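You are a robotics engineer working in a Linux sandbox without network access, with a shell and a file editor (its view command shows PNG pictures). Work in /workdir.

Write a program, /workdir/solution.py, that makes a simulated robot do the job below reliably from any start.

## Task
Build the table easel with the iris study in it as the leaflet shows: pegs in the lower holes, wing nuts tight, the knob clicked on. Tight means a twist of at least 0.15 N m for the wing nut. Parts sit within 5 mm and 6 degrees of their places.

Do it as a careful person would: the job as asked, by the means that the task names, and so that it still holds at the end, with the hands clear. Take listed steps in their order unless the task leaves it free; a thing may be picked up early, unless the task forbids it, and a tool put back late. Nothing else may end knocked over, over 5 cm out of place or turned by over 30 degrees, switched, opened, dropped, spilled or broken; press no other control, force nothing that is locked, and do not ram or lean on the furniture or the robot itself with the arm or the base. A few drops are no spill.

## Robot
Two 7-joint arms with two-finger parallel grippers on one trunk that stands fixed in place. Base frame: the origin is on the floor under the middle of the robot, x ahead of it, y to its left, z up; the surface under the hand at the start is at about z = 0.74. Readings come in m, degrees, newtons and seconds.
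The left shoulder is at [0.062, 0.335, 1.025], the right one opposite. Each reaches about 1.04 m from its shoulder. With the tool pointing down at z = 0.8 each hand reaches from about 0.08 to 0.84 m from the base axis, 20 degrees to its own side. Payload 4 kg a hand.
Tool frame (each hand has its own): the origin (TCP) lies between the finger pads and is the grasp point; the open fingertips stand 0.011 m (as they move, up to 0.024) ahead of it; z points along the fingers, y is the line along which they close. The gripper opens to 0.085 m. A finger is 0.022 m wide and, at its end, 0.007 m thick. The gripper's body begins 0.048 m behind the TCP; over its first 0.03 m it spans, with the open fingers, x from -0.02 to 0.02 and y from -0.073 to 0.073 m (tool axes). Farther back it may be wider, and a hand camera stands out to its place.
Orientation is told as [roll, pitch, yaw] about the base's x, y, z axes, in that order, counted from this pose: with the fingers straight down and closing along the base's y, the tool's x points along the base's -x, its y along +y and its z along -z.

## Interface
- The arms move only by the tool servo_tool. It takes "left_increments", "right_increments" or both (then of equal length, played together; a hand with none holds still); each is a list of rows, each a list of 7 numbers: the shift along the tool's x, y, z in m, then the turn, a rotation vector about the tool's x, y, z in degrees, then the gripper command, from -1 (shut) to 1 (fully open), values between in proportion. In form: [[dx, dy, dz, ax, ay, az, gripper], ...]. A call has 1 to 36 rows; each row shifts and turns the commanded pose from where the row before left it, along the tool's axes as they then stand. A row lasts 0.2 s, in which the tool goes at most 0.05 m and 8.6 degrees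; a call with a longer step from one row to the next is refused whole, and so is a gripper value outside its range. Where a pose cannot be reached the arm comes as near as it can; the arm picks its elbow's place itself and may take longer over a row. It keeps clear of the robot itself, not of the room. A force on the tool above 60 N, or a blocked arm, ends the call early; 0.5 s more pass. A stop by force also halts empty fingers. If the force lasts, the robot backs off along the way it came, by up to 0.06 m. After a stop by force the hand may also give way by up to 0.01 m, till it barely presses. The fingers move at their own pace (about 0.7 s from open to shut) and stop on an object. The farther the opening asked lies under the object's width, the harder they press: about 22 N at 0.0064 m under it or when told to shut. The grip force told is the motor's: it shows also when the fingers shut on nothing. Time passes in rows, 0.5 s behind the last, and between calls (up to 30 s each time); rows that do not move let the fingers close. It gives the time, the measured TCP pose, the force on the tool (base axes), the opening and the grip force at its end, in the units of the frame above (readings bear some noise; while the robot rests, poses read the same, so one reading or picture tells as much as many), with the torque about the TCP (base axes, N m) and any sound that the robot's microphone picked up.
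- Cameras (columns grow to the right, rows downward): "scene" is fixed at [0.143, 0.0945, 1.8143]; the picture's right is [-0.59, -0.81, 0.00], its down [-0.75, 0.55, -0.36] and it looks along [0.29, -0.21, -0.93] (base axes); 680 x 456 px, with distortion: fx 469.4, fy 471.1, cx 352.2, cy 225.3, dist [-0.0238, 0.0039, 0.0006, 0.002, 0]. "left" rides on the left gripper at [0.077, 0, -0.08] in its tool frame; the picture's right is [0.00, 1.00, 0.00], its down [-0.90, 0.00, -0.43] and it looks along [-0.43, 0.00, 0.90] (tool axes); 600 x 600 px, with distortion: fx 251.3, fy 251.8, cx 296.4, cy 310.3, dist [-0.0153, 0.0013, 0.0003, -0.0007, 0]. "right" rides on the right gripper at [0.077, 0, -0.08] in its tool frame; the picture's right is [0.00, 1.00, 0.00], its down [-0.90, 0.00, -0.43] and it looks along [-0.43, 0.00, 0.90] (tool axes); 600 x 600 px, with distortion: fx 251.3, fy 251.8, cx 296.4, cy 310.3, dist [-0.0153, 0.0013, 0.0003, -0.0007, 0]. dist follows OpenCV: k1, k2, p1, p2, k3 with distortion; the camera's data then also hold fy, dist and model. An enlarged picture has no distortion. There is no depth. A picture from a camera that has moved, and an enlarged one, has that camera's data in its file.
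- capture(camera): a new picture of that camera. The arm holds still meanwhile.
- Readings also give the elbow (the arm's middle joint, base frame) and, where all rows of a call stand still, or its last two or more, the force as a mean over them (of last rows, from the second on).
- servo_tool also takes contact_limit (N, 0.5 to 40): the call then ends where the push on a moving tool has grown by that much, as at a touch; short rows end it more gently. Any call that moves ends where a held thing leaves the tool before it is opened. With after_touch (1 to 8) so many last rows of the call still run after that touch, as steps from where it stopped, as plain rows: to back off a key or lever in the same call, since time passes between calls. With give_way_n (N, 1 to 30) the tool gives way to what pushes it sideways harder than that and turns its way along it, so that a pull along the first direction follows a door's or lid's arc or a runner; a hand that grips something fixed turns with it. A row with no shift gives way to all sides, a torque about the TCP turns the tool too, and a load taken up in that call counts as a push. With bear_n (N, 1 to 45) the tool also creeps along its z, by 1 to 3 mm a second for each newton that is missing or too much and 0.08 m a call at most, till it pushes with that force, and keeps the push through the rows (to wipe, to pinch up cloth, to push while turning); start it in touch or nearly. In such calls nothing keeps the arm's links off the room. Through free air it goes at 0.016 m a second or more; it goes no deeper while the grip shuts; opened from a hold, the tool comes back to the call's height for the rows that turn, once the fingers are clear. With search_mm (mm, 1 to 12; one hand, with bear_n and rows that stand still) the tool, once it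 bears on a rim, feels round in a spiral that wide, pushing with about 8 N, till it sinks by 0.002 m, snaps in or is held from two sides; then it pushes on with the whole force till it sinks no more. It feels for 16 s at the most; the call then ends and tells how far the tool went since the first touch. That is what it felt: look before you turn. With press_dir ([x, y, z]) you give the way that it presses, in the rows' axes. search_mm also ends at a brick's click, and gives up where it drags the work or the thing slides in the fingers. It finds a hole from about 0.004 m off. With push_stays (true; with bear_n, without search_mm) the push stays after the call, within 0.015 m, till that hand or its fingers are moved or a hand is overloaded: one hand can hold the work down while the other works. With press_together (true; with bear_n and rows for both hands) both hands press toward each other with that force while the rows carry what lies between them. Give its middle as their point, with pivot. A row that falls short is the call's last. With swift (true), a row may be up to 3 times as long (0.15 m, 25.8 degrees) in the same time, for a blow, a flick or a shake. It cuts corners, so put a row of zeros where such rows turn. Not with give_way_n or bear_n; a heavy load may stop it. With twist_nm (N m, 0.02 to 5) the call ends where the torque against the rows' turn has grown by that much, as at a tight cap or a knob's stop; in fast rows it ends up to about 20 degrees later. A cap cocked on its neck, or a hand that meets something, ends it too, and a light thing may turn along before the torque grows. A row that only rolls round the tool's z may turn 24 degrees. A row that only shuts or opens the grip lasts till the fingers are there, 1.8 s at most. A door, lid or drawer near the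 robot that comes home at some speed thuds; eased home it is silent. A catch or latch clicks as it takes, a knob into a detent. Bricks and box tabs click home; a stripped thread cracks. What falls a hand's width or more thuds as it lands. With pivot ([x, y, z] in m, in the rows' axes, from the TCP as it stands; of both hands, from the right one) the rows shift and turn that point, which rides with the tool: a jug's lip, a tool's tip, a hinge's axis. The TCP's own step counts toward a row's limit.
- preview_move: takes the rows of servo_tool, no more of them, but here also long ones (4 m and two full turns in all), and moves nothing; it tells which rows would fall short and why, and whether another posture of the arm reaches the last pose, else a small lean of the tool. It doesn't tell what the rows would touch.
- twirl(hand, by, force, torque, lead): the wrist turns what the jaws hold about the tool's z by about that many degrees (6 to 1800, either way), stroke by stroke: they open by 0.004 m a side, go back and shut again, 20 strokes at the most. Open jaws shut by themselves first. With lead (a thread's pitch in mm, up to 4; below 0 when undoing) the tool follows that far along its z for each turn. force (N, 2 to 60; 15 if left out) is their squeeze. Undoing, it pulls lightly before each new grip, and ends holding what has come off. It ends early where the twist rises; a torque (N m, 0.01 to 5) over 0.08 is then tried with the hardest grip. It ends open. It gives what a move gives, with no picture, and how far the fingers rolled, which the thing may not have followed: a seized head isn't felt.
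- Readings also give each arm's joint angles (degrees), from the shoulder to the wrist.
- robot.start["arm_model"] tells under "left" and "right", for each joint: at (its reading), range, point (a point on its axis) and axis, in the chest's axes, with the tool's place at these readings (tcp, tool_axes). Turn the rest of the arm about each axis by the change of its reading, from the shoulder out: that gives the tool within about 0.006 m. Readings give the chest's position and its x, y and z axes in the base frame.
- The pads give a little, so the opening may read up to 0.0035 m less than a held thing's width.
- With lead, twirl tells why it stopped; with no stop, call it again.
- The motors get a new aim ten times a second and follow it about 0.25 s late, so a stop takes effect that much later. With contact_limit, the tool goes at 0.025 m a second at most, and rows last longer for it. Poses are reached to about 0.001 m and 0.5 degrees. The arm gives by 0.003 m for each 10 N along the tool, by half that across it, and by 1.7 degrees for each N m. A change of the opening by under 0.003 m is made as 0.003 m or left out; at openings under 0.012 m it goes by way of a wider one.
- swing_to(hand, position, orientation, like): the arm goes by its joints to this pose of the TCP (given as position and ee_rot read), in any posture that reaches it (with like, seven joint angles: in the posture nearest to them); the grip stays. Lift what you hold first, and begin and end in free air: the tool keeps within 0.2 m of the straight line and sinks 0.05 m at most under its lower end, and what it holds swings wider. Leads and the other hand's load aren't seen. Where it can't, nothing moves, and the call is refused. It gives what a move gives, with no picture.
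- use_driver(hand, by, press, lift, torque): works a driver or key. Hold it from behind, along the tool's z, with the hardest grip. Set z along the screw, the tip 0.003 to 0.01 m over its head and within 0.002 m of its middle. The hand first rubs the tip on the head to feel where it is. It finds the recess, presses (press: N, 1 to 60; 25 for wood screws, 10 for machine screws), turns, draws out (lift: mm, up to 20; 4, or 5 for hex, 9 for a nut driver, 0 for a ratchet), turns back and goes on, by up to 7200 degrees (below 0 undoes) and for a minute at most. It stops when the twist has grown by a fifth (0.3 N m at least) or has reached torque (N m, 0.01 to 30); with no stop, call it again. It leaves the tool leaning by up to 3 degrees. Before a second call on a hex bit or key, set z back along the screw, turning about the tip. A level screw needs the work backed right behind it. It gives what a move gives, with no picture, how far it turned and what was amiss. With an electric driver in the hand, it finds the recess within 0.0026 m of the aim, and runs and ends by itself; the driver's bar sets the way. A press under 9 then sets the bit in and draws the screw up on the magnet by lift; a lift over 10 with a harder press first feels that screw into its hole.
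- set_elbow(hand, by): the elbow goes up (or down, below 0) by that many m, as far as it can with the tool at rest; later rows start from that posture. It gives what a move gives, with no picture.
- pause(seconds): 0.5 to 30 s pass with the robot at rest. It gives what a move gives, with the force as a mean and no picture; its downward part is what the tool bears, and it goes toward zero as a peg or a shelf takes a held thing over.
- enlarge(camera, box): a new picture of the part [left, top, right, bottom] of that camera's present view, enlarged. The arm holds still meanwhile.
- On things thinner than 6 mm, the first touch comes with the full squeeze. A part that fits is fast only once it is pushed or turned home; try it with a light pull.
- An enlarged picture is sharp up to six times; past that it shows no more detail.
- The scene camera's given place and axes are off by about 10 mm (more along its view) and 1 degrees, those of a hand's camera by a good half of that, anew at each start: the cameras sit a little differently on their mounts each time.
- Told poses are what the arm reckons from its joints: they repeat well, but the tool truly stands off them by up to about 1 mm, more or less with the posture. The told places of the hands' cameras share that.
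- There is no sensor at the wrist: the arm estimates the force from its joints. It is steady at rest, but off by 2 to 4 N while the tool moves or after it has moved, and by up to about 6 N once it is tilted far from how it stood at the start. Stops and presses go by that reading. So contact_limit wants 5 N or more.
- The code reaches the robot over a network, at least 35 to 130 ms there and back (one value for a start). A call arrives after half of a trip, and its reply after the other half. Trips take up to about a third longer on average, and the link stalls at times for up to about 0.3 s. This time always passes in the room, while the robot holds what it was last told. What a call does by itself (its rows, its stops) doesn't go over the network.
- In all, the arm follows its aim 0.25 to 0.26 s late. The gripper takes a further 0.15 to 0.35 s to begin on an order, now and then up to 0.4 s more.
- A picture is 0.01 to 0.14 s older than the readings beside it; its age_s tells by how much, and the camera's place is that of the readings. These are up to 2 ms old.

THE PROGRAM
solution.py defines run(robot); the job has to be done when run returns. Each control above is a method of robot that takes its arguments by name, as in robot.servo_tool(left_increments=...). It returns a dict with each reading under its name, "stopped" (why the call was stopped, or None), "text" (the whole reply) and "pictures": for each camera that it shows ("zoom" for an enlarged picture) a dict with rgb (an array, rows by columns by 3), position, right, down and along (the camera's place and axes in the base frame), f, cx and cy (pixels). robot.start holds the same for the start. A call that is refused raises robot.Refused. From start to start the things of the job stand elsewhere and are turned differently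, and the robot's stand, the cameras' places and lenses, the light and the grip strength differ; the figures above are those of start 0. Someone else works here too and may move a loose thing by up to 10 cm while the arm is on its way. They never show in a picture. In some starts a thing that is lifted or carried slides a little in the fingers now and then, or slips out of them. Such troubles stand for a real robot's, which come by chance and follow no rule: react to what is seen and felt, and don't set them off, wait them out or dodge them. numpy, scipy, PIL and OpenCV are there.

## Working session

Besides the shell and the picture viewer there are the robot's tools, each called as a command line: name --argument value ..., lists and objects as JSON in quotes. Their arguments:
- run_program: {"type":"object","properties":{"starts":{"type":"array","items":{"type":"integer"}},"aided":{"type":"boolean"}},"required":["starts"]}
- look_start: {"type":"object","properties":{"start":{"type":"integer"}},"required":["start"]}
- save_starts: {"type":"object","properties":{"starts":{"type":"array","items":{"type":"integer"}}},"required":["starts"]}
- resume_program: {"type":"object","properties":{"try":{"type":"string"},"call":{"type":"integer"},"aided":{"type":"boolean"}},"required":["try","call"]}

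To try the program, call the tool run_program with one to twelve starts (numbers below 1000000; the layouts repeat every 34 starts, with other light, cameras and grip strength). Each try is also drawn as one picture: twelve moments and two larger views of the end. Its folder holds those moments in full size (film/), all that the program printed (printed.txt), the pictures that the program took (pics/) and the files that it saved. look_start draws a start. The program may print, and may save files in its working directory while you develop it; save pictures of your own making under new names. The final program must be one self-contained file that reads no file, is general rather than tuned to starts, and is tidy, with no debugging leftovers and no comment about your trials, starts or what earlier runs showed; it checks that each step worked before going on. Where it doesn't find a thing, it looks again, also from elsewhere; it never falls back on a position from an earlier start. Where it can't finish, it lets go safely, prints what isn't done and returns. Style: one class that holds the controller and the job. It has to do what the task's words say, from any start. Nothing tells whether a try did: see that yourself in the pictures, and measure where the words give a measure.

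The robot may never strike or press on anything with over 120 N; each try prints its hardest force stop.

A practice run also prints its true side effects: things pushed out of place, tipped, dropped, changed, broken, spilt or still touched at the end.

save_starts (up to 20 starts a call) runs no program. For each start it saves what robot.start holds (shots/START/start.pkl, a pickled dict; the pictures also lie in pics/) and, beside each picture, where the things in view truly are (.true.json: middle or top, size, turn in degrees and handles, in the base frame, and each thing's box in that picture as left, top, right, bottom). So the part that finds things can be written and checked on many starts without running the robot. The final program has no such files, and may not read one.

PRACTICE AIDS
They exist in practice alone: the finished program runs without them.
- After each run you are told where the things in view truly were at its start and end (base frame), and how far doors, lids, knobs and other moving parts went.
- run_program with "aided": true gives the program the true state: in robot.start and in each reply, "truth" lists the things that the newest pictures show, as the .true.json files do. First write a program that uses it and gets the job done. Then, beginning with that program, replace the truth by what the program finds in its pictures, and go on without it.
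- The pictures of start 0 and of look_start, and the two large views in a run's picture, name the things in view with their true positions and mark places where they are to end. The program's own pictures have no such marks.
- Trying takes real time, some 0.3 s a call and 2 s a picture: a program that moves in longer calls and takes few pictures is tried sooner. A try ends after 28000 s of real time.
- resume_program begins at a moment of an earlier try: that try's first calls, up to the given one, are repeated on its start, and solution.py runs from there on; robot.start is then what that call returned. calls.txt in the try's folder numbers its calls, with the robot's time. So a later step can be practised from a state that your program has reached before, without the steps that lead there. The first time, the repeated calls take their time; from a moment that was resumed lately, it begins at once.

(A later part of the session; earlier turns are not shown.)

```bash
cd /workdir && cat src/s_handle.py
```

```text
    # ------------------------------------------------------------ taking parts and laying them down

    def pick(self, move):
        """Takes a part from the table and lifts it."""
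        hand, part, opening = move.hand, move.part, min(move.width + FINGER_ROOM, WIDE_OPEN)
        self.park(self.other(hand))
        hand.opening = min(hand.opening, opening)
        planned = part.pose @ move.tool
        self.travel(hand, moved(planned, LIFT * UP), move.pick)
        if not self.look_over(hand, part):
            raise Trouble(f'the {part.name} lies otherwise than it seemed')
        self.glance()
        part.shunned.append((hand, move.tool))
        tool = part.pose @ move.tool
        way = [moved(tool, height * UP) for height in (0.05, 0.03, 0.015, 0.0)]
        gap = clearance(placed(hand_boxes(move.width, FINGER_ROOM), way), self.obstacles(part)).min()
        if gap < -0.0007 or track(hand.arm, self.joints(hand), way) is None:
            raise Trouble(f'the {part.name} has to be taken in another way')
        hand.opening, hand.escape = opening, [way[1], hand.aim]
        self.run_through(hand, [hand.aim, *straight(hand.aim, way[0], 0.02), *straight(way[0], way[1], 0.007)])
        graze = GRAZE * (part.name == 'nut' and move.width > 0.02)
        if self.push(hand, moved(tool, -graze * UP)) > 0.003 + graze:
            raise Trouble(f'the fingers met something on their way to the {part.name}')
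        self.set_jaws(hand, 0.0)
        if not -0.0035 < self.reading(hand, 'opening') - move.width < 0.002:
            self.set_jaws(hand, opening)
            self.lose(part)
            raise Trouble(f'the {part.name} did not come between the fingers')
        slip = inverse(self.tool(hand)) @ part.pose @ move.tool
        hand.hold = nudge((slip[0, 3], 0, slip[2, 3], 0, rotation_vector(slip[:3, :3])[1], 0)) @ inverse(move.tool)
        hand.load, hand.width = part, move.width
        hand.origin = Record(pose=part.pose, tool=tool, joints=move.pick)
        lifted = [moved(hand.aim, height * UP) for height in (0.004, 0.01, 0.025, 0.045, LIFT)]
        self.run_through(hand, lifted)
        hand.escape = []

    def check_hold(self, hand, around=np.zeros((0, 3))):
        """Measures anew how a part sits in the fingers, where it may have slid; returns the view if it can be made out."""
        part = hand.load
        view = self.picture(hand, np.vstack([apply(self.tool(hand) @ hand.hold, corners(part.sort.form.bounds)), around]), 20)
        part.pose = view.tool @ hand.hold
        pace = min(np.ptp(part.sort.form.bounds, axis=1).max() / 8, 0.008)
        tips = (-26, -13, 13, 26) if part.name == 'nut' else (-7, 7)
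        starts = [shift(*way * pace) for way in np.array([(1, 0, 0), (-1, 0, 0), (0, 0, 1), (0, 0, -1)])]
        pads = view.tool @ shift(0, 0, fingertip(hand.width) - 0.008)
        pivot = frame(pads[:3, :3], self.centre(part)) if part.sort.small else pads
        roll = 8 if part.name == 'nut' and hand.width > 0.02 else 0.4
        result = self.refit([view], [part], pivot, (3, 0.4, 3, roll, 4, roll),
                            starts + [turn('y', angle) for angle in tips], 0.6 * pace)
        if result.count > 8 and result.share < 0.45:
            return None
        part.pose = unrolled(part.pose, view.tool @ hand.hold) if part.name == 'nut' else part.pose
        hand.hold = inverse(view.tool) @ part.pose
        return view

    def let_go(self, hand, way_out):
        part, hand.load = hand.load, None
        part.pose, hand.escape = self.tool(hand) @ hand.hold, [moved(hand.aim, way_out)]
        self.set_jaws(hand, hand.width + FINGER_ROOM)
        self.run_through(hand, [moved(hand.aim, way_out * share) for share in (0.06, 0.15, 0.3, 0.5, 0.75, 1)])
        hand.escape = []

    def lay(self, hand, goal, grasp, joints, lean=np.eye(4)):
        """Sets the held part down on the table, where it rights itself from its lean."""
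        part = hand.load
        self.travel(hand, moved(goal @ grasp, LIFT * UP), joints)
        tool = goal @ inverse(hand.hold) if self.check_hold(hand) else goal @ grasp
        if apart(tool, goal @ grasp)[1] > 15 or track(hand.arm, self.joints(hand), straight(hand.aim, tool)) is None:
            tool = goal @ grasp
        spare = min(lowest(placed(hand_boxes(hand.width), tool))[0] - FLOOR_ROOM,
                    lowest(placed(part.sort.form.hull, tool @ hand.hold))[0] + 0.001) - self.height
        tool, hand.escape = moved(tool, -min(spare, 0.001) * UP), [hand.aim]
        above = moved(tool, 0.05 * UP)
        self.run_through(hand, straight(hand.aim, above) + straight(above, moved(tool, 0.02 * UP), 0.015))
        self.push(hand, tool)
        self.let_go(hand, LIFT * UP)
        drift = self.centre(part) - apply(goal, part.sort.form.middle)
        part.pose, part.layings = moved(goal @ inverse(lean), drift * (1, 1, 0)), part.layings + 1
        self.look_over(hand, part)

    def shove(self, move):
        """Pushes a part along the table; afterwards it has to be found anew."""
        hand, part, (above, start, end) = move.hand, move.part, move.way
        self.bring(hand, above, move.pick)
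        planned = self.centre(part)
        self.look_over(hand, part)
        self.set_jaws(hand, 0.0)
        start, hand.escape = moved(start, self.centre(part) - planned), [above]
        part.shoves += 1
        if self.push(hand, start) > 0.003:
            raise Trouble(f'the fingers met something on their way to the {part.name}')
        hand.escape = [start, above]
        self.push(hand, end)
        self.run_through(hand, straight(hand.aim, start, 0.02) + straight(start, above, 0.02))
        part.pose, hand.escape = move.goal, []
        self.set_jaws(hand, WIDE_OPEN)
        self.lose(part)

    # ------------------------------------------------------------ seating a part

    def level(self):
        """Draws the measured easel toward its true form, standing flat on the table."""
        flat = shift(*self.site[:2, 3], self.height) @ turn('z', heading(self.site[:3, 0]))
        for part, step in zip(self.built(), LEAFLET):
            local = inverse(self.site) @ part.pose
            part.pose = flat @ (local if part.name == 'nut' else between(step.seat, local, 0.5))
        self.site, self.cover = flat, None

    def target(self, step):
        """The easel's frame as the parts that take a step's part tell it."""
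        frames = [self.parts[number].pose @ inverse(LEAFLET[number].seat) for number, _ in step.mates]
        if len(frames) == 1:
            return frames[0]
        points = [apply(each, point) for each, (_, point) in zip(frames, step.mates)]
        middle = np.mean([point for _, point in step.mates], 0)
        return shift(*np.mean(points, 0)) @ turn('z', heading(points[1] - points[0])) @ shift(*-middle)

    def before_seat(self, move, offset):
        """The tool's pose with the held part at an offset from its seat."""
        return self.target(move.step) @ shift(*offset) @ move.step.seat @ move.turn @ inverse(move.hand.hold)

    def entries(self, step):
        """Points round the places where a step's part enters the easel."""
        return np.concatenate([apply(self.site, point + corners(block(60, 60, 60))) for _, point in step.mates])

    def easel_groups(self):
        return [(self.built(), self.site, PLAY['sole'])] + [
            ([part], part.pose @ shift(0, 0, 0.02 * (part.name in ('upright', 'mast'))), PLAY[part.name])
            for part in self.built()[1:]]

    def measure(self, move, unrest=0.15, shove=0.0):
        """Measures the held part and the easel in one picture, adding to what the last pictures told.

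        Meanwhile the parts may have used that share of their play, and the easel may have been shoved so far.
        """
        hand, part = move.hand, move.part
        points = apply(self.tool(hand) @ hand.hold, corners(part.sort.form.bounds))
        tall = np.ptp(points[:, 2]) > 0.1
        view = self.picture(hand, np.vstack([self.entries(move.step), points[:0] if tall else points]))
        part.pose = view.tool @ hand.hold
        if shove:
            lever = np.sign(move.step.seat[0, 3]) * 0.185
            starts = [turn('z', np.degrees(way / lever)) for way in np.linspace(shove, 0, 3, endpoint=False)]
            self.refit([view], self.built(), self.site @ shift(-0.62 * lever), (1, 1, 0, 0, 0, 0.4), starts, 0.002)
        groups = [([part], view.tool, (1.5, 0.4, 1.5, 0.4, 2, 0.4))] + self.easel_groups()
        if self.cover is not None:
            groups = [(members, pivot, np.multiply(spread, unrest if k else 0.4))
                      for k, (members, pivot, spread) in enumerate(groups)]
        result = self.adjust([view], groups, 0.003, cover=self.cover)
        self.accept(result)
        self.cover, hand.hold = result.cover, inverse(view.tool) @ part.pose
        return result

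    def across(self, step):
        """The two directions across a part's way into its seat, and the direction out of it."""
        out = self.site[:3, :3] @ unit(step.leads[0])
        return np.array([self.site[:3, 0], np.cross(out, self.site[:3, 0])]), out

    def insight(self, move, tool):
        """For each part that takes the held one, how much a picture from this pose would tell of its place."""
        hand, step = move.hand, move.step
        view = Record(**{**vars(hand.lens), 'pose': tool @ hand.camera @ hand.mount,
                         'blockers': [(hand_boxes(hand.width)[:9], tool, 0.0),
                                      (move.part.sort.form.solids, tool @ hand.hold, -0.001)]})
        tables = []
        for number, point in step.mates:
            mate = self.parts[number]
            others = [(part.sort.form.solids, part.pose, -0.0004) for part in self.built() if part is not mate]
            samples = edge_samples(view, mate.sort.form, mate.pose, others, 3)
            points = apply(mate.pose, samples.points)
            near = np.linalg.norm(points - apply(self.site, point), axis=1) < 0.045
            rows = np.array([((project(view, points + MM * side) - samples.uv) * samples.normal).sum(1)[near]
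                             for side in self.across(step)[0]])
            tables.append(rows @ rows.T)
        return np.array(tables)

    def peek(self, move):
        """Where the held part hides the places it has to enter, looks at them from beside."""
        hand, step = move.hand, move.step
        known = self.insight(move, hand.aim)

        def doubt(tables):
            return (1 / (1 + np.linalg.eigvalsh(tables))).sum()

        if np.linalg.eigvalsh(known).min() > 6:
            return
        outer = self.before_seat(move, step.leads[-1])
        self.run_through(hand, straight(hand.aim, outer, 0.015))
        fixed = np.concatenate([self.obstacles(move.part), self.arm_boxes(self.other(hand))])
        choices = []
        for x, y in itertools.product((-0.14, -0.07, 0, 0.07, 0.14), (-0.06, 0, 0.06)):
            pose = moved(outer, self.site[:3, :3] @ (x, y, 0))
            way = straight(outer, pose, 0.01)
            path = track(hand.arm, self.joints(hand), way[3::4] + way[-1:])
            boxes = np.concatenate([placed(hand_boxes(hand.width), way), placed(move.part.sort.form.hull, way @ hand.hold)], 1)
            if path is not None and path[:, 3].min() > 15 and clearance(boxes, fixed).min() > 0.01:
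                choices.append((pose, self.insight(move, pose)))
        for _ in range(2):
            pose, tables = min(choices, key=lambda choice: doubt(known + choice[1]), default=(outer, 0))
            if np.linalg.eigvalsh(known).min() > 6 or doubt(known + tables) > 0.7 * doubt(known):
                break
            self.run_through(hand, straight(hand.aim, outer, 0.03) + straight(outer, pose, 0.03))
            hand.escape, known = [outer], known + tables
            self.measure(move)
        self.run_through(hand, straight(hand.aim, self.before_seat(move, step.leads[-1]), 0.03))

    def approach(self, move):
        """Brings the held part before its seat, and measures both."""
        hand, step = move.hand, move.step
        lead = self.site[:3, :3] @ step.leads[-1]
        self.travel(hand, moved(move.goal @ move.tool, lead), move.place)
        self.level()
        view = self.check_hold(hand, self.entries(step))
        if view is None:
            raise Trouble(f'the {move.part.name} sits askew in the fingers')
        self.find_easel(view, self.site[:3, 3])
        self.level()
        way = [self.before_seat(move, offset) for offset in (*step.leads[::-1], (0, 0, 0))]
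        if (clearance(placed(hand_boxes(hand.width), way), self.obstacles(move.part)).min() < -0.002
                or track(hand.arm, self.joints(hand), straight(hand.aim, way[1]) + straight(*way[1:])) is None):
            raise Trouble(f'the {move.part.name} cannot be seated as it sits in the fingers')
        hand.escape = [way[0]]
        self.run_through(hand, straight(hand.aim, way[0], 0.01) + straight(way[0], way[1], 0.01))
        self.measure(move)
        self.peek(move)
        self.run_through(hand, straight(hand.aim, self.before_seat(move, step.leads[0]), 0.01))

    def off_seat(self, move):
        """How far the held part is from its seat."""
        return (self.tool(move.hand) - self.before_seat(move, (0, 0, 0)))[:3, 3]

    def drive(self, move, offset):
        """Pushes the held part gently along its way, so far off its middle; returns where it caught, if it did.

        A peg that catches shoves the light easel along unfelt. So it goes in by stages, with a look after each.
        """
        hand, peg, out = move.hand, move.step.name == 'peg', self.across(move.step)[1]
        for stage in (0.012, 0.006, -0.0005) if peg else (-0.002,):
            self.push(hand, moved(self.before_seat(move, (0, 0, 0)), offset + stage * out))
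            off = self.off_seat(move)
            if off @ out < max(stage, 0) + move.step.slack:
                self.measure(move, 0.7, 0.006 * peg)
                if self.off_seat(move) @ out < max(stage, 0) + move.step.slack + 0.001 * (not peg):
                    continue
            back = np.linalg.norm(move.step.leads[0]) - self.off_seat(move) @ out if peg else 0.005
            self.run_through(hand, straight(hand.aim, moved(hand.aim, back * out), 0.005))
            self.measure(move, 0.7, -0.006 * peg)
            return off
        return None

    def insert(self, move):
        """Brings the held part into its seat; where it catches, tries the likeliest place beside."""
        hand, step = move.hand, move.step
        sides, out = self.across(step)
        sight = sides @ unit(apply(self.site, step.mates[0][1]) - (hand.aim @ hand.camera)[:3, 3])
        doubt = 0.00087 ** 2 * (np.eye(2) + 2 * np.outer(sight, sight))
        offsets = plane_grid(np.zeros(3), 0.00301, 0.0001)[..., :2]
        belief = (1 + (offsets @ np.linalg.inv(doubt) * offsets).sum(2)) ** -2.5
        self.measure(move)
        for attempt in range(5 if step.name == 'peg' else 9):
            chance = ndimage.gaussian_filter(ndimage.uniform_filter(belief, 11), 2.5)
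            offset = offsets.reshape(-1, 2)[chance.argmax()] @ sides
            aim = moved(self.before_seat(move, (0, 0, 0)), offset + out * (self.off_seat(move) @ out))
            hand.escape = [self.before_seat(move, lead) for lead in step.leads]
            for _ in range(1 if attempt else 2):
                self.run_through(hand, [moved(aim, out * more * MM) for more in (5, 5, 2, -1)])
            self.run_through(hand, [moved(aim, 0.003 * out)] * 2)
            caught = self.drive(move, offset)
            if caught is None:
                return
            for place, weight in ((caught, 0.8), (offset, 0.35)):
                fits = 1 / (1 + np.exp((np.abs(offsets - sides @ place) - 0.0005) / 0.0001))
                if step.name != 'foot':
                    belief *= 1 - weight * fits.prod(2)
                elif caught @ out > NOTCH_CATCH:
                    belief *= 1 - weight * fits[..., 0]
                else:
                    belief *= 1 - weight * (1 - fits[..., 0] * (1 - fits[..., 1]))
        raise Trouble(f'the {move.part.name} does not go into its seat')

    def enter(self, part):
        """Counts a part as built in."""
        number = self.number(part)
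        self.parts[number], self.parts[self.done] = self.parts[self.done], part
        seat = self.site @ LEAFLET[self.done].seat
        if part.name != 'nut':
            part.pose = min(part.pose @ part.sort.alike, key=lambda pose: apart(pose, seat)[1])
        if part.name not in ('nut', 'peg'):
            part.pose = moved(part.pose, (seat[2, 3] - part.pose[2, 3]) * UP)
        self.done += 1
        if self.done in PEG_CHECKS:
            for peg in self.parts[5:7]:
                peg.fast = False

    def seat(self, move):
        hand, part = move.hand, move.part
        self.approach(move)
        self.insert(move)
        self.let_go(hand, move.exit)
        self.enter(part)
        if not self.is_seated([self.picture(hand, apply(part.pose, corners(part.sort.form.bounds + (-0.03, 0.03))))]):
            raise Trouble(f'the {part.name} is not seen in its seat')

    def is_seated(self, views):
        """Measures the easel in the views; tells whether nothing speaks against its last part being in its seat."""
        part, step = self.built()[-1], LEAFLET[self.done - 1]
        result = self.adjust(views, self.easel_groups(), 0.003)
        count, share = result.seen[id(part)]
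        if count >= 12 and share < 0.4:
            return False
        self.accept(result)
        return np.linalg.norm((part.pose - self.site @ step.seat)[:2, 3]) < 0.005

    # ------------------------------------------------------------ making fast

    def see_from_above(self, hand, part):
        """Measures the easel and a part on its top; returns the part's height in the easel."""
        view = self.picture(hand, apply(part.pose, corners(block(70, 70, (-20, 30)))))
        self.find_easel(view, part.pose[:3, 3])
        starts = [turn('z', angle) for angle in (-30, -15, 15, 30) if part.name == 'nut']
        if self.refit([view], [part], part.pose, (0.7, 0.7, 1.5, 0, 0, 8), starts, 0.002).share < 0.35:
            raise Trouble(f'the {part.name} is not seen in its seat')
        return (inverse(self.site) @ part.pose)[2, 3]

    def tighten(self, nut):
        """Turns a wing nut down with the pads as paddles, half a turn a stroke, till the twist is well over what is asked."""
        def spot():
            return np.array([*nut.pose[:2, 3], self.site[2, 3] + PADDLE_HEIGHT])

        def centred():
            """The pose straight over the nut, with the tool's heading as it is."""
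            return shift(*spot()) @ turn('z', heading(-hand.aim[:3, 0])) @ frame(FINGERS_DOWN) @ shift(0, 0, -fingertip(0.01))

        wings = heading(nut.pose[:3, 0])
        stand = self.from_above(spot(), (wings, wings + 180), self.obstacles(nut), CLEAR_OF_WINGS, (-140, 45))
        if stand is None:
            raise Trouble('the nut is out of reach from above')
        hand = stand.hand
        self.bring(hand, moved(stand.pose, 0.025 * UP), stand.joints)
        self.set_jaws(hand, CLEAR_OF_WINGS)
        self.see_from_above(hand, nut)
        hand.escape = [hand.aim]
        self.run_through(hand, [moved(centred(), 0.018 * UP)])
        if self.push(hand, centred()) > 0.003:
            raise Trouble('the fingers met something beside the nut')
        self.set_jaws(hand, PADDLE_OPENING)
        strokes, wary, turned = 0, 0, max(90 + self.joints(hand)[6] * hand.arm.signs[6], 0)
        for _ in range(120):
            if turned > (230 if wary else 170):
                strokes, turned = strokes + 1, turned - 180
                nut.pose = (shift(*nut.pose[:2, 3], max(nut.pose[2, 3] - 0.0005, self.site[2, 3] + TIGHT_HEIGHT))
                            @ turn('z', heading(hand.aim[:3, 0]) + 32))
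                back = [(0, CLEAR_OF_WINGS)] + [(-22.5, CLEAR_OF_WINGS)] * 8
                if strokes % 4 == 1:
                    self.twist(hand, back)
                    self.see_from_above(hand, nut)
                    self.run_through(hand, [moved(centred(), 0.003 * UP), centred()])
                    back = []
                self.twist(hand, back + [(0, PADDLE_OPENING)])
            if wary:
                angle, stopped = self.twist(hand, [(5, PADDLE_OPENING), (0, PADDLE_OPENING)])
            else:
                rows = int((180 - turned) / 20.5) + 1
                angle, stopped = self.twist(hand, [((180 - turned) / rows, PADDLE_OPENING)] * rows, twist_nm=0.25)
            squeeze, turned = self.reading(hand, 'gripper_force'), turned + angle
            if squeeze > TIGHT_SQUEEZE or strokes > 20:
                break
            if stopped:
                self.run_through(hand, [centred()])
            wary = 4 if stopped or squeeze > 1.6 else max(wary - 1, 0)
        nut.pose = shift(*nut.pose[:2, 3], self.site[2, 3] + TIGHT_HEIGHT) @ turn('z', heading(hand.aim[:3, 0]) + 38)
        self.set_jaws(hand, CLEAR_OF_WINGS)
        self.run_through(hand, straight(hand.aim, moved(hand.aim, 0.03 * UP), 0.01))
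        hand.escape = []
        if self.see_from_above(hand, nut) > TIGHT_HEIGHT + 0.002 or squeeze <= TIGHT_SQUEEZE:
            raise Trouble('the nut is not tight yet')
        nut.fast = True

    def peg_pusher(self, peg):
        """The best hand, opening, posture and way (in the easel's frame) for one fingertip to reach a peg's end."""
        end = apply(LEAFLET[self.number(peg)].seat, (0, -0.0035, 0.02))
        turns = np.array([turn('z', 90 + yaw) @ turn('y', 90 + pitch) @ turn('z', roll) for yaw, pitch, roll
                          in itertools.product(range(-60, 61, 15), range(5, 46, 10), range(0, 360, 30))])
        near = np.concatenate([placed(part.sort.form.body, self.site @ step.seat @ shift(0, 0, -0.002 * (step.name == 'ledge')))[0]
                               for part, step in zip(self.built(), LEAFLET) if part is not peg])
        around = np.concatenate([*self.fixtures.values()] + [hull_at(part.sort, part.pose) for part in self.loose()])
        best = Record(cost=np.inf)
        for opening in (0.0, 0.036, 0.06, WIDE_OPEN):
            boxes, tools = hand_boxes(opening), turns.copy()
            pad = corners(boxes[0]) @ tools[:, :3, :3].swapaxes(1, 2)
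            foremost = pad[..., 1:2] > pad[..., 1:2].max(1, keepdims=True) - 0.0005
            tools[:, :3, 3] = end - (pad * foremost).sum(1) / foremost.sum(1)
            ways = np.array([shift(*offset) @ tools for offset in np.array(PEG_PUSH) * MM])
            moving = [placed(boxes, self.site @ poses) for poses in ways]
            gap = np.min([[clearance(each, near, 0.005), clearance(each, around) - 0.005, lowest(each) - self.height - 0.005]
                          for each in moving], (0, 1))
            ways, gap = ways[:, gap > 0.001], gap[gap > 0.001]
            for hand in self.hands if len(gap) else ():
                first, last = (postures(hand.arm, self.site @ ways[k]) for k in (0, -1))
                cost = np.max([strain(hand.arm, q) + 99 * ~(np.abs(q - first).max(2) < 45) for q in (first, last)], 0)
                cost += np.abs(np.nan_to_num(first) - self.joints(hand)).max(2) / 200 + (0.006 / gap)[:, None]
                for i, k in zip(*np.unravel_index(np.argsort(cost, None)[:40], cost.shape)):
                    links = link_boxes(hand.arm, np.nan_to_num([first[i, k], last[i, k]]))[:, 1:]
                    if (cost[i, k] < min(best.cost, 50) and clearance(links, around).min() > 0.02
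                            and lowest(links).min() > self.height + 0.02):
                        best = Record(cost=cost[i, k], hand=hand, opening=opening, way=ways[:, i], joints=first[i, k])
        return best if np.isfinite(best.cost) else None

    def push_home(self, peg):
        """Pushes a peg back that has crept out under the ledge; once it is home, the easel gives way."""
        stand = self.peg_pusher(peg)
        if stand is None:
            raise Trouble('the peg is out of reach')
        hand, seat = stand.hand, LEAFLET[self.number(peg)].seat
        hand.opening = stand.opening
        self.bring(hand, self.site @ stand.way[0], stand.joints)
        around = apply(self.site @ shift(*seat[:3, 3]), corners(block(120, 100, 120)))
        self.find_easel(self.picture(hand, around), self.site[:3, 3])
        way = self.site @ stand.way
        hand.escape = [way[1], way[0]]
        self.run_through(hand, straight(hand.aim, way[0], 0.01) + straight(way[0], way[1], 0.01))
        self.go(hand, way[2], 0.003, contact_limit=2 * TOUCH)
        pushed = self.tool(hand)
        self.run_through(hand, straight(hand.aim, way[1], 0.005) + straight(way[1], way[0], 0.02))
        hand.escape = []
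        self.find_easel(self.picture(hand, around), apply(self.site, (-0.6 * seat[0, 3], 0, 0)))
        short = (stand.way[2] - inverse(self.site) @ pushed)[1, 3] - PEG_PUSH[2][1] * MM
        if short > 0.002:
            raise Trouble('the peg is not home')
        peg.fast = True

    def click_on(self, knob):
        """Presses the knob down with the shut fingertips till it clicks."""
        def spot():
            return apply(knob.pose, (0, 0, knob.sort.form.bounds[2, 1]))

        stand = self.from_above(spot(), range(0, 360, 15), self.obstacles(knob), 0.0)
        if stand is None:
            raise Trouble('the knob is out of reach from above')
        hand, planned = stand.hand, spot()
        self.bring(hand, moved(stand.pose, 0.025 * UP), stand.joints)
        self.see_from_above(hand, knob)
        self.set_jaws(hand, 0.0)
        pose, hand.escape = moved(stand.pose, spot() - planned), [hand.aim]
        self.run_through(hand, [moved(pose, height * UP) for height in (0.02, 0.012, 0.005)])
        self.push(hand, moved(pose, -0.002 * UP))
        for _ in range(14):
            if self.clicked or self.reading(hand, 'force')[2] > 32:
                break
            self.run_through(hand, [moved(hand.aim, -0.0015 * UP)] * 3)
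        pressed = self.reading(hand, 'force')[2] > 32
        self.run_through(hand, straight(hand.aim, hand.escape[0], 0.01))
        hand.escape = []
        self.set_jaws(hand, CLEAR_OF_WINGS)
        self.see_from_above(hand, knob)
        if not self.clicked and not pressed:
            raise Trouble('the knob has not clicked')
        knob.fast = True
```

```bash
cd /workdir && cat src/o_plan.py
```

```text
    # ------------------------------------------------------------ choosing grasps

    def obstacles(self, without=None):
        return np.concatenate([*self.fixtures.values()] + [hull_at(part.sort, part.pose) for part in self.parts
                                                           if part is not without and part.pose is not None])

    def standing(self, number):
        """The obstacles that cannot be cleared away when the step of this number is due."""
        boxes = [*self.fixtures.values()] + [hull_at(KINDS[step.name], self.site @ step.seat) for step in LEAFLET[:number]]
        study = self.parts[STUDY]
        return np.concatenate(boxes + ([hull_at(study.sort, study.pose)] if number < STUDY and study.pose is not None else []))

    def options(self, hand, sort, poses, index, fixed, leads=()):
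        """Which of the grasps the hand can have on a part at the pose beside each, and at what cost.

        Without leads, the part goes straight up from the table and so does the empty hand. With them,
        it passes these offsets, and the empty hand may also draw back along the fingers.
        """
        grasps, arm = grasps_of(sort), hand.arm
        tools = poses @ grasps.tool[index]
        on_table, leads = not len(leads), np.array(leads if len(leads) else [LIFT * UP])
        wrists = tools[:, :3, 3] - tools[:, :3, 2] * arm.lengths[2] - arm.shoulder
        far = np.maximum(np.linalg.norm(wrists, axis=1), np.linalg.norm(wrists + leads[-1], axis=1))
        which = np.nonzero((tools[:, 2, 2] < 0.3) & (far < 0.729))[0]
        boxes = placed(grasps.boxes[index[which]], tools[which])
        fine = (lowest(boxes[:, :4]) > self.height + FLOOR_ROOM) & (lowest(boxes[:, 4:]) > self.height + 0.004)
        which, boxes = which[fine], boxes[fine]

        def gaps(boxes, offsets, against, far):
            moving = boxes.copy()
            moving[:, :, 3] += np.reshape(offsets, (-1, 1, 3))
            return clearance(moving, against, far)

        gap = np.full(len(which), 0.006)
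        corners_of_way = np.vstack([np.zeros(3), leads])
        for a, b in zip(corners_of_way, leads):
            for offset in np.linspace(a, b, int(np.linalg.norm(b - a) / 0.022) + 2):
                gap = np.minimum(gap, gaps(boxes, offset, fixed, 0.006))
                which, boxes, gap = which[gap > 0.0008], boxes[gap > 0.0008], gap[gap > 0.0008]
        own = placed(grasps.boxes[index[which]], grasps.tool[index[which]])
        exits = np.full((len(which), 3), np.nan)
        for way in ([UP * np.ones((len(which), 1))] if on_table else [UP * np.ones((len(which), 1)), -tools[which, :3, 2]]):
            free = np.ones(len(which), bool)
            for length in np.array([0.2, 0.5, 1.0]) * LIFT:
                in_part = np.einsum('nji,nj->ni', poses[which, :3, :3], way * length)
                needed = 0.006 if length == LIFT else -0.0003
                free &= gaps(own, in_part, placed(sort.form.body, np.eye(4))[0], 0.007) > needed
                if not on_table:
                    free &= gaps(boxes, way * length, fixed, 0.002) > 0.0008
            exits[free] = way[free] * LIFT
        fine = np.isfinite(exits[:, 0])
        which, gap, exits = which[fine], gap[fine], exits[fine]
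        joints = postures(arm, tools[which])
        cost, ends = strain(arm, joints), []
        for offset in [leads[-1]] + [exits] * (not on_table):
            there = tools[which]
            there[:, :3, 3] += offset
            ends.append(postures(arm, there))
            cost = np.where(np.abs(ends[-1] - joints).max(2) < 70, np.maximum(cost, strain(arm, ends[-1])), np.inf)
        best = np.argsort(cost, 1)[:, :8]
        cost = np.take_along_axis(cost, best, 1)
        cost += ((1 - gap / 0.006) ** 2 * 1.5 + 0.5 * (1 + tools[which, 2, 2]))[:, None]
        fine = np.isfinite(cost[:, 0])
        return Record(hand=hand, which=which[fine], index=index[which][fine], pose=poses[which][fine], exit=exits[fine],
                      cost=cost[fine], joints=np.take_along_axis(ends[0], best[..., None], 1)[fine])

    def all_options(self, hand, sort, poses, index, fixed, leads=()):
        """The options for each of the grasps at each of the poses."""
        poses = np.reshape(poses, (-1, 4, 4))
        return self.options(hand, sort, np.repeat(poses, len(index), 0), np.tile(index, len(poses)), fixed, leads)

    def picks(self, part, fixed):
        """For each hand, the options for taking a part from where it lies; those like a grasp that failed cost more."""
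        grasps = grasps_of(part.sort)
        found = [self.all_options(hand, part.sort, part.pose, np.arange(len(grasps.cost)), fixed) for hand in self.hands]
        for picks, (hand, tool) in itertools.product(found, part.shunned):
            unlike = (grasps.tool[picks.index] - tool)[:, :3] / (0.5, 0.5, 0.5, 0.025)
            picks.cost += (3 if hand is picks.hand else 1) * np.exp(-(unlike ** 2).sum((1, 2)))[:, None]
        return found

    def cheapest(self, part, picks, places, fixed, extra=None):
        """The best move that takes a part by one of the picks and sets it down by one of the places."""
        hand, grasps = picks.hand, grasps_of(part.sort)
        row = np.full(len(grasps.cost), -1)
        row[picks.index] = np.arange(len(picks.index))
        k = np.nonzero(row[places.index] >= 0)[0]
        base = grasps.cost[places.index[k]] + (0 if extra is None else extra[k])
        order = np.argsort(base + places.cost[k, 0] + picks.cost[row[places.index[k]], 0])[:400]
        k, base = k[order], base[order]
        i = row[places.index[k]]
        a, b = np.nan_to_num(picks.joints[i][:, :, None]), np.nan_to_num(places.joints[k][:, None])
        cost = base[:, None, None] + picks.cost[i][:, :, None] + places.cost[k][:, None]
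        cost = cost + np.abs(a - b).max(3) / 150 + 2 * (a[..., 5] * b[..., 5] < 0)
        cost += np.abs(a - self.joints(hand)).max(3) / 400
        for flat in np.argsort(cost, None)[:60]:
            n, p, q = np.unravel_index(flat, cost.shape)
            links = link_boxes(hand.arm, [a[n, p, 0], b[n, 0, q]])[:, 1:]
            if np.isfinite(cost[n, p, q]) and clearance(links, fixed).min() > 0.03 and lowest(links).min() > self.height + 0.03:
                grasp = picks.index[i[n]]
                return Record(part=part, hand=hand, tool=grasps.tool[grasp], width=grasps.width[grasp], pick=a[n, p, 0],
                              place=b[n, 0, q], goal=places.pose[k[n]], exit=places.exit[k[n]], cost=cost[n, p, q],
                              step=None, lean=np.eye(4))
        return None

    @staticmethod
    def varied(sort, index, costs, *rests):
        """Some of the cheapest grasps, all unlike, that suit the part lying in each of these ways."""
        grasps = grasps_of(sort)
        index = index[np.argsort(grasps.cost[index] + costs)]
        for rest in rests:
            tools = rest @ grasps.tool[index]
            index = index[(lowest(placed(grasps.boxes[index], tools)) > FLOOR_ROOM) & (tools[:, 2, 2] < -0.1)]
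        keys = np.round(np.hstack([grasps.tool[index, :3, 2] * 9, grasps.tool[index, :3, 1] * 9,
                                   grasps.tool[index, :3, 3] / 0.05]))
        return index[np.sort(np.unique(keys, axis=0, return_index=True)[1])][:24]

    def seatings(self, hand, step, fixed, index=None):
        """The options for setting a step's part in its seat in the easel."""
        sort, grasps = KINDS[step.name], grasps_of(KINDS[step.name])
        index = np.arange(len(grasps.cost)) if index is None else index
        index = index[grasps.cost[index] < WEAK]
        if step.name == 'nut':
            index = index[grasps.width[index] < 0.02]
        if step.name == 'knob':
            index = index[grasps.tool[index, 2, 2] < -0.85][:400]
        for point in step.sights:
            tools = grasps.tool[index]
            seen = apply(inverse(CAMERA), np.einsum('nji,nj->ni', tools[:, :3, :3], point - tools[:, :3, 3]))
            beside = np.linalg.norm((tools @ CAMERA)[:, :2, 3], axis=1) > 0.045
            index = index[(seen[:, 1] < 0.58 * seen[:, 2]) & (seen[:, 1] > -seen[:, 2]) & beside]
        turns = np.array([turn('z', a) for a in range(0, 360, 15)]) if step.name == 'nut' else sort.alike
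        return self.all_options(hand, sort, self.site @ step.seat @ turns, index, fixed, step.leads @ self.site[:3, :3].T)

    def spots(self, part, rest, fixed):
        """For one free spot on the table after another, the poses that the part may be laid in there."""
        xy = np.stack(np.meshgrid(np.arange(0.24, 0.9, 0.02), np.arange(-0.6, 0.5, 0.02)), -1).reshape(-1, 2)
        points = np.column_stack([xy, np.full(len(xy), self.height + 0.004)])
        fixed = np.concatenate([fixed, self.reserved] + [each.room for each in self.loose() if each is not part])
        dots = placed(np.zeros((1, 3, 2)), np.array([shift(*p) for p in points]))
        room = np.minimum(clearance(dots, fixed, 0.07), self.within(points) - 0.03)
        cost = np.linalg.norm(xy - HANDY, axis=1) / 0.1 - room / 0.025 + np.where(room > 0.025, 0, np.inf)
        while np.isfinite(cost.min()):
            spot = xy[cost.argmin()]
            cost[np.linalg.norm(xy - spot, axis=1) < 0.03] = np.inf
            poses = np.array([shift(*spot, self.height) @ turn('z', yaw) @ rest for yaw in range(0, 360, 20)])
            gap = clearance(placed(part.sort.form.hull, poses), fixed, 0.03)
            edge = np.array([self.within(apply(pose, corners(part.sort.form.bounds))).min() for pose in poses])
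            fine = (gap > 0.016) & (edge > 0.015)
            if fine.any():
                yield poses[fine], (0.03 - gap[fine]) / 0.02

    def within(self, points):
        """How far points lie inside the table's edges."""
        local = apply(inverse(self.table.pose), points)
        return np.min([local[..., 0], self.table.depth - local[..., 0], -local[..., 1]], 0)

    def direct_move(self, part, step, picks, fixed):
        """The best move that takes a part straight to its seat."""
        moves = [self.cheapest(part, pick, self.seatings(pick.hand, step, fixed, pick.index), fixed) for pick in picks]
        move = min(filter(None, moves), key=lambda move: move.cost, default=None)
        if move:
            move.step, move.turn = step, rigid(inverse(self.site @ step.seat) @ move.goal)
        return move

    def next_move(self, part, step):
        """The move that seats a part or, if there is no good one, lays it down so that there will be one."""
        fixed = self.obstacles(part)
        picks = self.picks(part, fixed)
        direct = self.direct_move(part, step, picks, fixed)
        if step.name == 'study' or direct and direct.cost < 6 + 3 * part.layings:
            return direct
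        staged = self.staging(part, step, picks, fixed, fixed)
        return direct if direct and (not staged or staged.cost + 1 > direct.cost) else staged

    def clearing(self, part):
        """The move that lays a part aside for later."""
        fixed, number = self.obstacles(part), self.last_use(part)
        later = np.concatenate([fixed, self.standing(number)])
        return None if number == STUDY else self.staging(part, LEAFLET[number], self.picks(part, fixed), fixed, later)

    @staticmethod
    def last_use(part):
        return max(number for number, step in enumerate(LEAFLET) if step.name == part.name)

    def staging(self, part, step, picks, fixed, later):
        """The best move to a spot on the table from which the part gets on to its seat, among the later obstacles."""
        sort, grasps = part.sort, grasps_of(part.sort)
        every = np.arange(len(grasps.cost))
        seatings = [self.seatings(hand, step, later, every) for hand in self.hands]
        layings = sorted(sort.layings, key=lambda laying: -round(3 * laying[0][2, :3] @ step.seat[2, :3]))
        for rank, (rest, lean) in enumerate(layings):
            firsts = [(pick, self.varied(sort, pick.index, pick.cost[:, 0], rest @ lean)) for pick in picks]
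            seconds = []
            for seating in seatings:
                costs = np.full(len(every), np.inf)
                np.minimum.at(costs, seating.index, grasps.cost[seating.index] + seating.cost[:, 0])
                seconds.append((seating.hand, self.varied(sort, seating.index, seating.cost[:, 0], rest), costs))
            if rank and not any(len(index) for _, index, _ in seconds):
                seconds = [(hand, self.varied(sort, every, 0, rest, layings[0][0]), grasps.cost + 3) for hand in self.hands]
            firsts, seconds = ([entry for entry in entries if len(entry[1])] for entries in (firsts, seconds))
            best, found = None, 0
            for poses, crowding in itertools.islice(self.spots(part, rest, later), 30) if firsts and seconds else ():
                then = np.full(len(poses), np.inf)
                for hand, index, costs in seconds:
                    again = self.all_options(hand, sort, poses, index, later)
                    np.minimum.at(then, again.which // len(index), costs[again.index] + again.cost[:, 0])
                fine = np.isfinite(then)
                for pick, index in firsts if fine.any() else ():
                    places = self.all_options(pick.hand, sort, poses[fine] @ lean, index, fixed)
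                    move = self.cheapest(part, pick, places, fixed, (then + crowding)[fine][places.which // len(index)])
                    if move:
                        found += 1
                        best = move if best is None or move.cost < best.cost else best
                if best and best.cost < 4 + 0.5 * found:
                    break
            if best:
                best.lean = lean
                return best
        return None

    def pick_cost(self, sort, pose, fixed):
        """What it would cost to take a part that lies so among these obstacles."""
        grasps, least = grasps_of(sort), np.inf
        for picks in (self.all_options(hand, sort, pose, np.arange(len(grasps.cost)), fixed) for hand in self.hands):
            cost = grasps.cost[picks.index, None] + picks.cost
            best = np.unravel_index(np.argsort(cost, None)[:200], cost.shape)
            links = link_boxes(picks.hand.arm, np.nan_to_num(picks.joints[best]))[:, 1:]
            least = min(least, cost[best][clearance(links, fixed) > 0.04].min(initial=np.inf))
        return least

    def is_hemmed_in(self, part):
        """Whether a loose part lies where the easel is to stand, or so that it would be hard to take later."""
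        key = np.round(np.array([part.pose, self.site]) / 0.01).tobytes()
        if part.hemmed[0] != key:
            gap = clearance(hull_at(part.sort, part.pose)[None], placed(EASEL_ROOM, self.site)[0])[0]
            now, later = (self.pick_cost(part.sort, part.pose, self.standing(n)) for n in (0, self.last_use(part)))
            part.hemmed = key, gap < 0.006 or later > max(now + 0.8, 3.5)
        return part.hemmed[1]

    def making_room(self, part, attempt, depth=1):
        """The move that clears away a loose part without which the attempt would find a move for this one."""
        others = [each for each in self.loose() if each is not part and each.name != 'study' and each.layings < 4]
        others.sort(key=lambda each: np.linalg.norm(self.centre(each) - self.centre(part)))
        homes = [each.pose for each in others]
        for absent in [[each] for each in others] + [others]:
            for each in absent:
                each.pose = None
            move = attempt()
            for each, home in zip(others, homes):
                each.pose = home
            if move:
                hands = placed(hand_boxes(move.width, FINGER_ROOM), np.array([part.pose, move.goal]) @ move.tool)
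                part.room = np.concatenate([*hands, grown(hull_at(part.sort, move.goal), 0.02)])
                for each in absent:
                    if len(absent) == 1 or clearance(hull_at(each.sort, each.pose)[None], part.room)[0] < 0.005:
                        move = self.clearing(each) or depth and self.making_room(each, lambda: self.clearing(each), 0)
                        if move:
                            return move
        return None

    def shoving(self, part):
        """The move that pushes a part along the table with the shut fingertips, toward where it is easier to take."""
        fixed, shut, best = self.obstacles(part), hand_boxes(0.0), None
        tools = np.array([turn('z', yaw) @ turn('y', lean) @ turn('z', roll) @ frame(FINGERS_DOWN) for yaw, lean, roll
                          in itertools.product(range(0, 360, 15), (0, 15, 30, 40, 55), range(0, 360, 90))])
        tools[:, :2, 3] = self.centre(part)[:2] - tools[:, :2, 2] * fingertip(0.0)
        tools[:, 2, 3] = self.height + 0.002 - lowest(placed(shut, tools))
        tools = tools[lowest(placed(shut[:4], tools)) < self.height + 0.004]
        for yaw in range(0, 360, 20):
            along, starts, ahead = turn('z', yaw)[:3, 0], tools.copy(), {}
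            for length in (0.03, 0.06, 0.09, 0.12):
                slide = np.array([moved(part.pose, along * (length + more)) for more in (-0.01, 0, 0.012)])
                if (clearance(placed(part.sort.form.hull, slide), fixed).min() < 0.006
                        or self.within(apply(slide[-1], corners(part.sort.form.bounds))).min() < 0.04):
                    break
                ahead[length] = self.pick_cost(part.sort, slide[1], fixed)
            for _ in range(60 if ahead else 0):
                starts[clearance(placed(shut, starts), hull_at(part.sort, part.pose)) < 0.005, :3, 3] -= 0.003 * along
            for length in ahead:
                then = min(cost + 60 * (far - length) + 10 * far for far, cost in ahead.items() if far >= length)
                offsets = [LIFT * UP, 0.03 * UP, *np.outer(np.linspace(0, length, 6), along)]
                ways = np.array([shift(*offset) @ starts for offset in offsets])
                ways = ways[:, np.min([clearance(placed(shut, poses), fixed, 0.01) for poses in ways], 0) > 0.005]
                for hand in self.hands if ways.size else ():
                    first, *others = (postures(hand.arm, ways[k]) for k in (0, 2, -1))
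                    cost = np.max([strain(hand.arm, q) + 99 * ~(np.abs(q - first).max(2) < 60) for q in (first, *others)], 0)
                    cost += (then + 3 * np.maximum(-ways[0, :, :3, 2] @ along, 0) + ways[0, :, 2, 2])[:, None]
                    i, k = np.unravel_index(cost.argmin(), cost.shape)
                    if cost[i, k] < (best.cost if best else 50):
                        best = Record(part=part, hand=hand, way=ways[[0, 2, -1], i], pick=first[i, k], tool=None,
                                      goal=moved(part.pose, length * along), cost=cost[i, k])
        return best

    def plan(self):
        """The next move: one that makes room where room is needed, else one that brings the step's part on."""
        step = LEAFLET[self.done]
        hemmed = sorted(filter(self.is_hemmed_in, self.loose()), key=lambda part: part.name != step.name)
        own = [part for part in hemmed[:1] if part.name == step.name]
        move = first_of(self.clearing(part) for part in hemmed[len(own):] if part.layings < 3)
        if move:
            return move
        twins = [part for part in self.loose() if part.name == step.name]
        moves = [move for move in (self.next_move(part, step) for part in twins) if move]
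        if moves:
            return min(moves, key=lambda move: move.cost + 2 * (move.step is None) - 9 * any(move.part is p for p in own))
        move = (first_of(self.making_room(part, lambda: self.next_move(part, step)) for part in twins)
                or first_of(self.shoving(part) for part in twins + hemmed if part.shoves < 5 and part.name != 'study'))
        if move is None:
            for part in twins:
                self.disbelieve(part)
            raise Trouble(f'there is no way to bring the {step.name} to its seat')
        return move

    # ------------------------------------------------------------ choosing the site

    def from_above(self, point, headings, fixed, opening, rolls=(-180, 180)):
        """The best hand, pose and posture for having the fingertips straight down on a point; None if there is none."""
        poses = np.array([shift(*point) @ turn('z', yaw) @ frame(FINGERS_DOWN) @ shift(0, 0, -fingertip(0.01))
                          for yaw in headings])
        blocked = clearance(placed(hand_boxes(opening)[2:], poses), fixed) < 0.002
        best = Record(cost=np.inf)
        for hand in self.hands:
            joints = postures(hand.arm, shift(0, 0, 0.025) @ poses)
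            cost = strain(hand.arm, joints) + np.abs(np.nan_to_num(joints) - self.joints(hand)).max(2) / 200
            roll = joints[..., 6] * hand.arm.signs[6]
            cost[blocked[:, None] | (roll < rolls[0]) | (roll > rolls[1])] = np.inf
            i, k = np.unravel_index(cost.argmin(), cost.shape)
            if cost[i, k] < best.cost:
                best = Record(cost=cost[i, k], hand=hand, pose=poses[i], joints=joints[i, k])
        return best if np.isfinite(best.cost) else None

    def rehearse(self, budget):
        """What building at the site would cost, as far as the budget goes, and the boxes that the hands would need."""
        total, zones = 0.0, [placed(EASEL_ROOM, self.site)[0]]
        for number in (15, 10, 11, STUDY, 8, 5, 6, 12, 7, 14, 9, 3, 4, 1, 2):
            step, fixed = LEAFLET[number], self.standing(number)
            grasps, part = grasps_of(KINDS[step.name]), self.parts[number]
            if number == STUDY and part.pose is not None:
                move = self.direct_move(part, step, self.picks(part, fixed), fixed)
                total += 0.3 * move.cost if move else 30
                continue
            good = np.nonzero(grasps.cost < 1.6)[0]
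            seatings = [self.seatings(hand, step, fixed, good[::1 + len(good) // 1300 * 2]) for hand in self.hands]
            costs = np.concatenate([grasps.cost[each.index] + each.cost[:, 0] for each in seatings])
            total += 0.3 * np.sort(costs)[:6].mean() if len(costs) else 30
            if len(costs):
                index, pose = (np.concatenate([getattr(each, field) for each in seatings])[costs.argmin()]
                               for field in ('index', 'pose'))
                zones.append(placed(grasps.boxes[index], pose @ grasps.tool[index])[0])
            if not part.fast:
                point = apply(self.site, (step.seat[0, 3], 0, KNOB_TOP if step.name == 'knob' else PADDLE_HEIGHT))
                stand = self.from_above(point, range(0, 360, 45), fixed, CLEAR_OF_WINGS)
                total += 0.5 * stand.cost if stand else 30
            if total > budget:
                break
        zones = np.concatenate(zones)
        return total, zones[lowest(zones[:, None]) < self.height + 0.06]

    def sites(self):
        """Yields the places where the easel might stand, each with the cost of getting the sole there and making room."""
        sole = self.parts[0]
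        others = [hull_at(part.sort, part.pose) for part in self.loose() if part is not sole]

        def in_the_way(poses):
            return sum(clearance(placed(EASEL_ROOM, poses), boxes, 0.01) < 0.006 for boxes in others)

        for pose in sole.pose @ sole.sort.alike if sole.pose[2, 2] > 0.9 else ():
            room = clearance(placed(EASEL_ROOM, pose), self.standing(0))[0]
            if room > 0.012:
                yield pose, 0.8 * in_the_way(pose)[0] + 2 * (room < 0.025)
        poses = np.array([shift(x, y, self.height) @ turn('z', yaw) for x in np.arange(0.36, 0.64, 0.025)
                          for y in np.arange(-0.45, 0.25, 0.025) for yaw in range(-180, 1, 15)])
        poses = poses[[self.within(apply(pose, corners(block(214, (-88, 78), 0)))).min() > 0.03 for pose in poses]]
        room = clearance(placed(EASEL_ROOM, poses), self.standing(0), 0.12)
        effort = 2.5 + 0.8 * in_the_way(poses)
        promise = effort + np.linalg.norm(poses[:, :2, 3] - HANDY, axis=1) / 0.12 - room / 0.05 - poses[:, 0, 1]
        promise[room < 0.03] = np.inf
        for _ in range(8):
            if np.isfinite(promise.min()):
                best = promise.argmin()
                yield poses[best], effort[best]
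                promise[np.abs((poses - poses[best]) / (0.6, 0.6, 0.6, 0.06)).max((1, 2)) < 1] = np.inf

    def choose_site(self):
        """Settles where the easel will stand: where the sole lies, unless another place is worth the work."""
        best = Record(cost=np.inf)
        for self.site, effort in self.sites():
            cost, zones = self.rehearse(best.cost - effort)
            if cost + effort < best.cost:
                best = Record(cost=cost + effort, site=self.site, zones=zones)
        self.site, self.reserved, sole = best.site, best.zones, self.parts[0]
        if min(np.abs(self.site - pose).max() for pose in sole.pose @ sole.sort.alike) < 1e-6:
            sole.pose, self.done = self.site, 1
```

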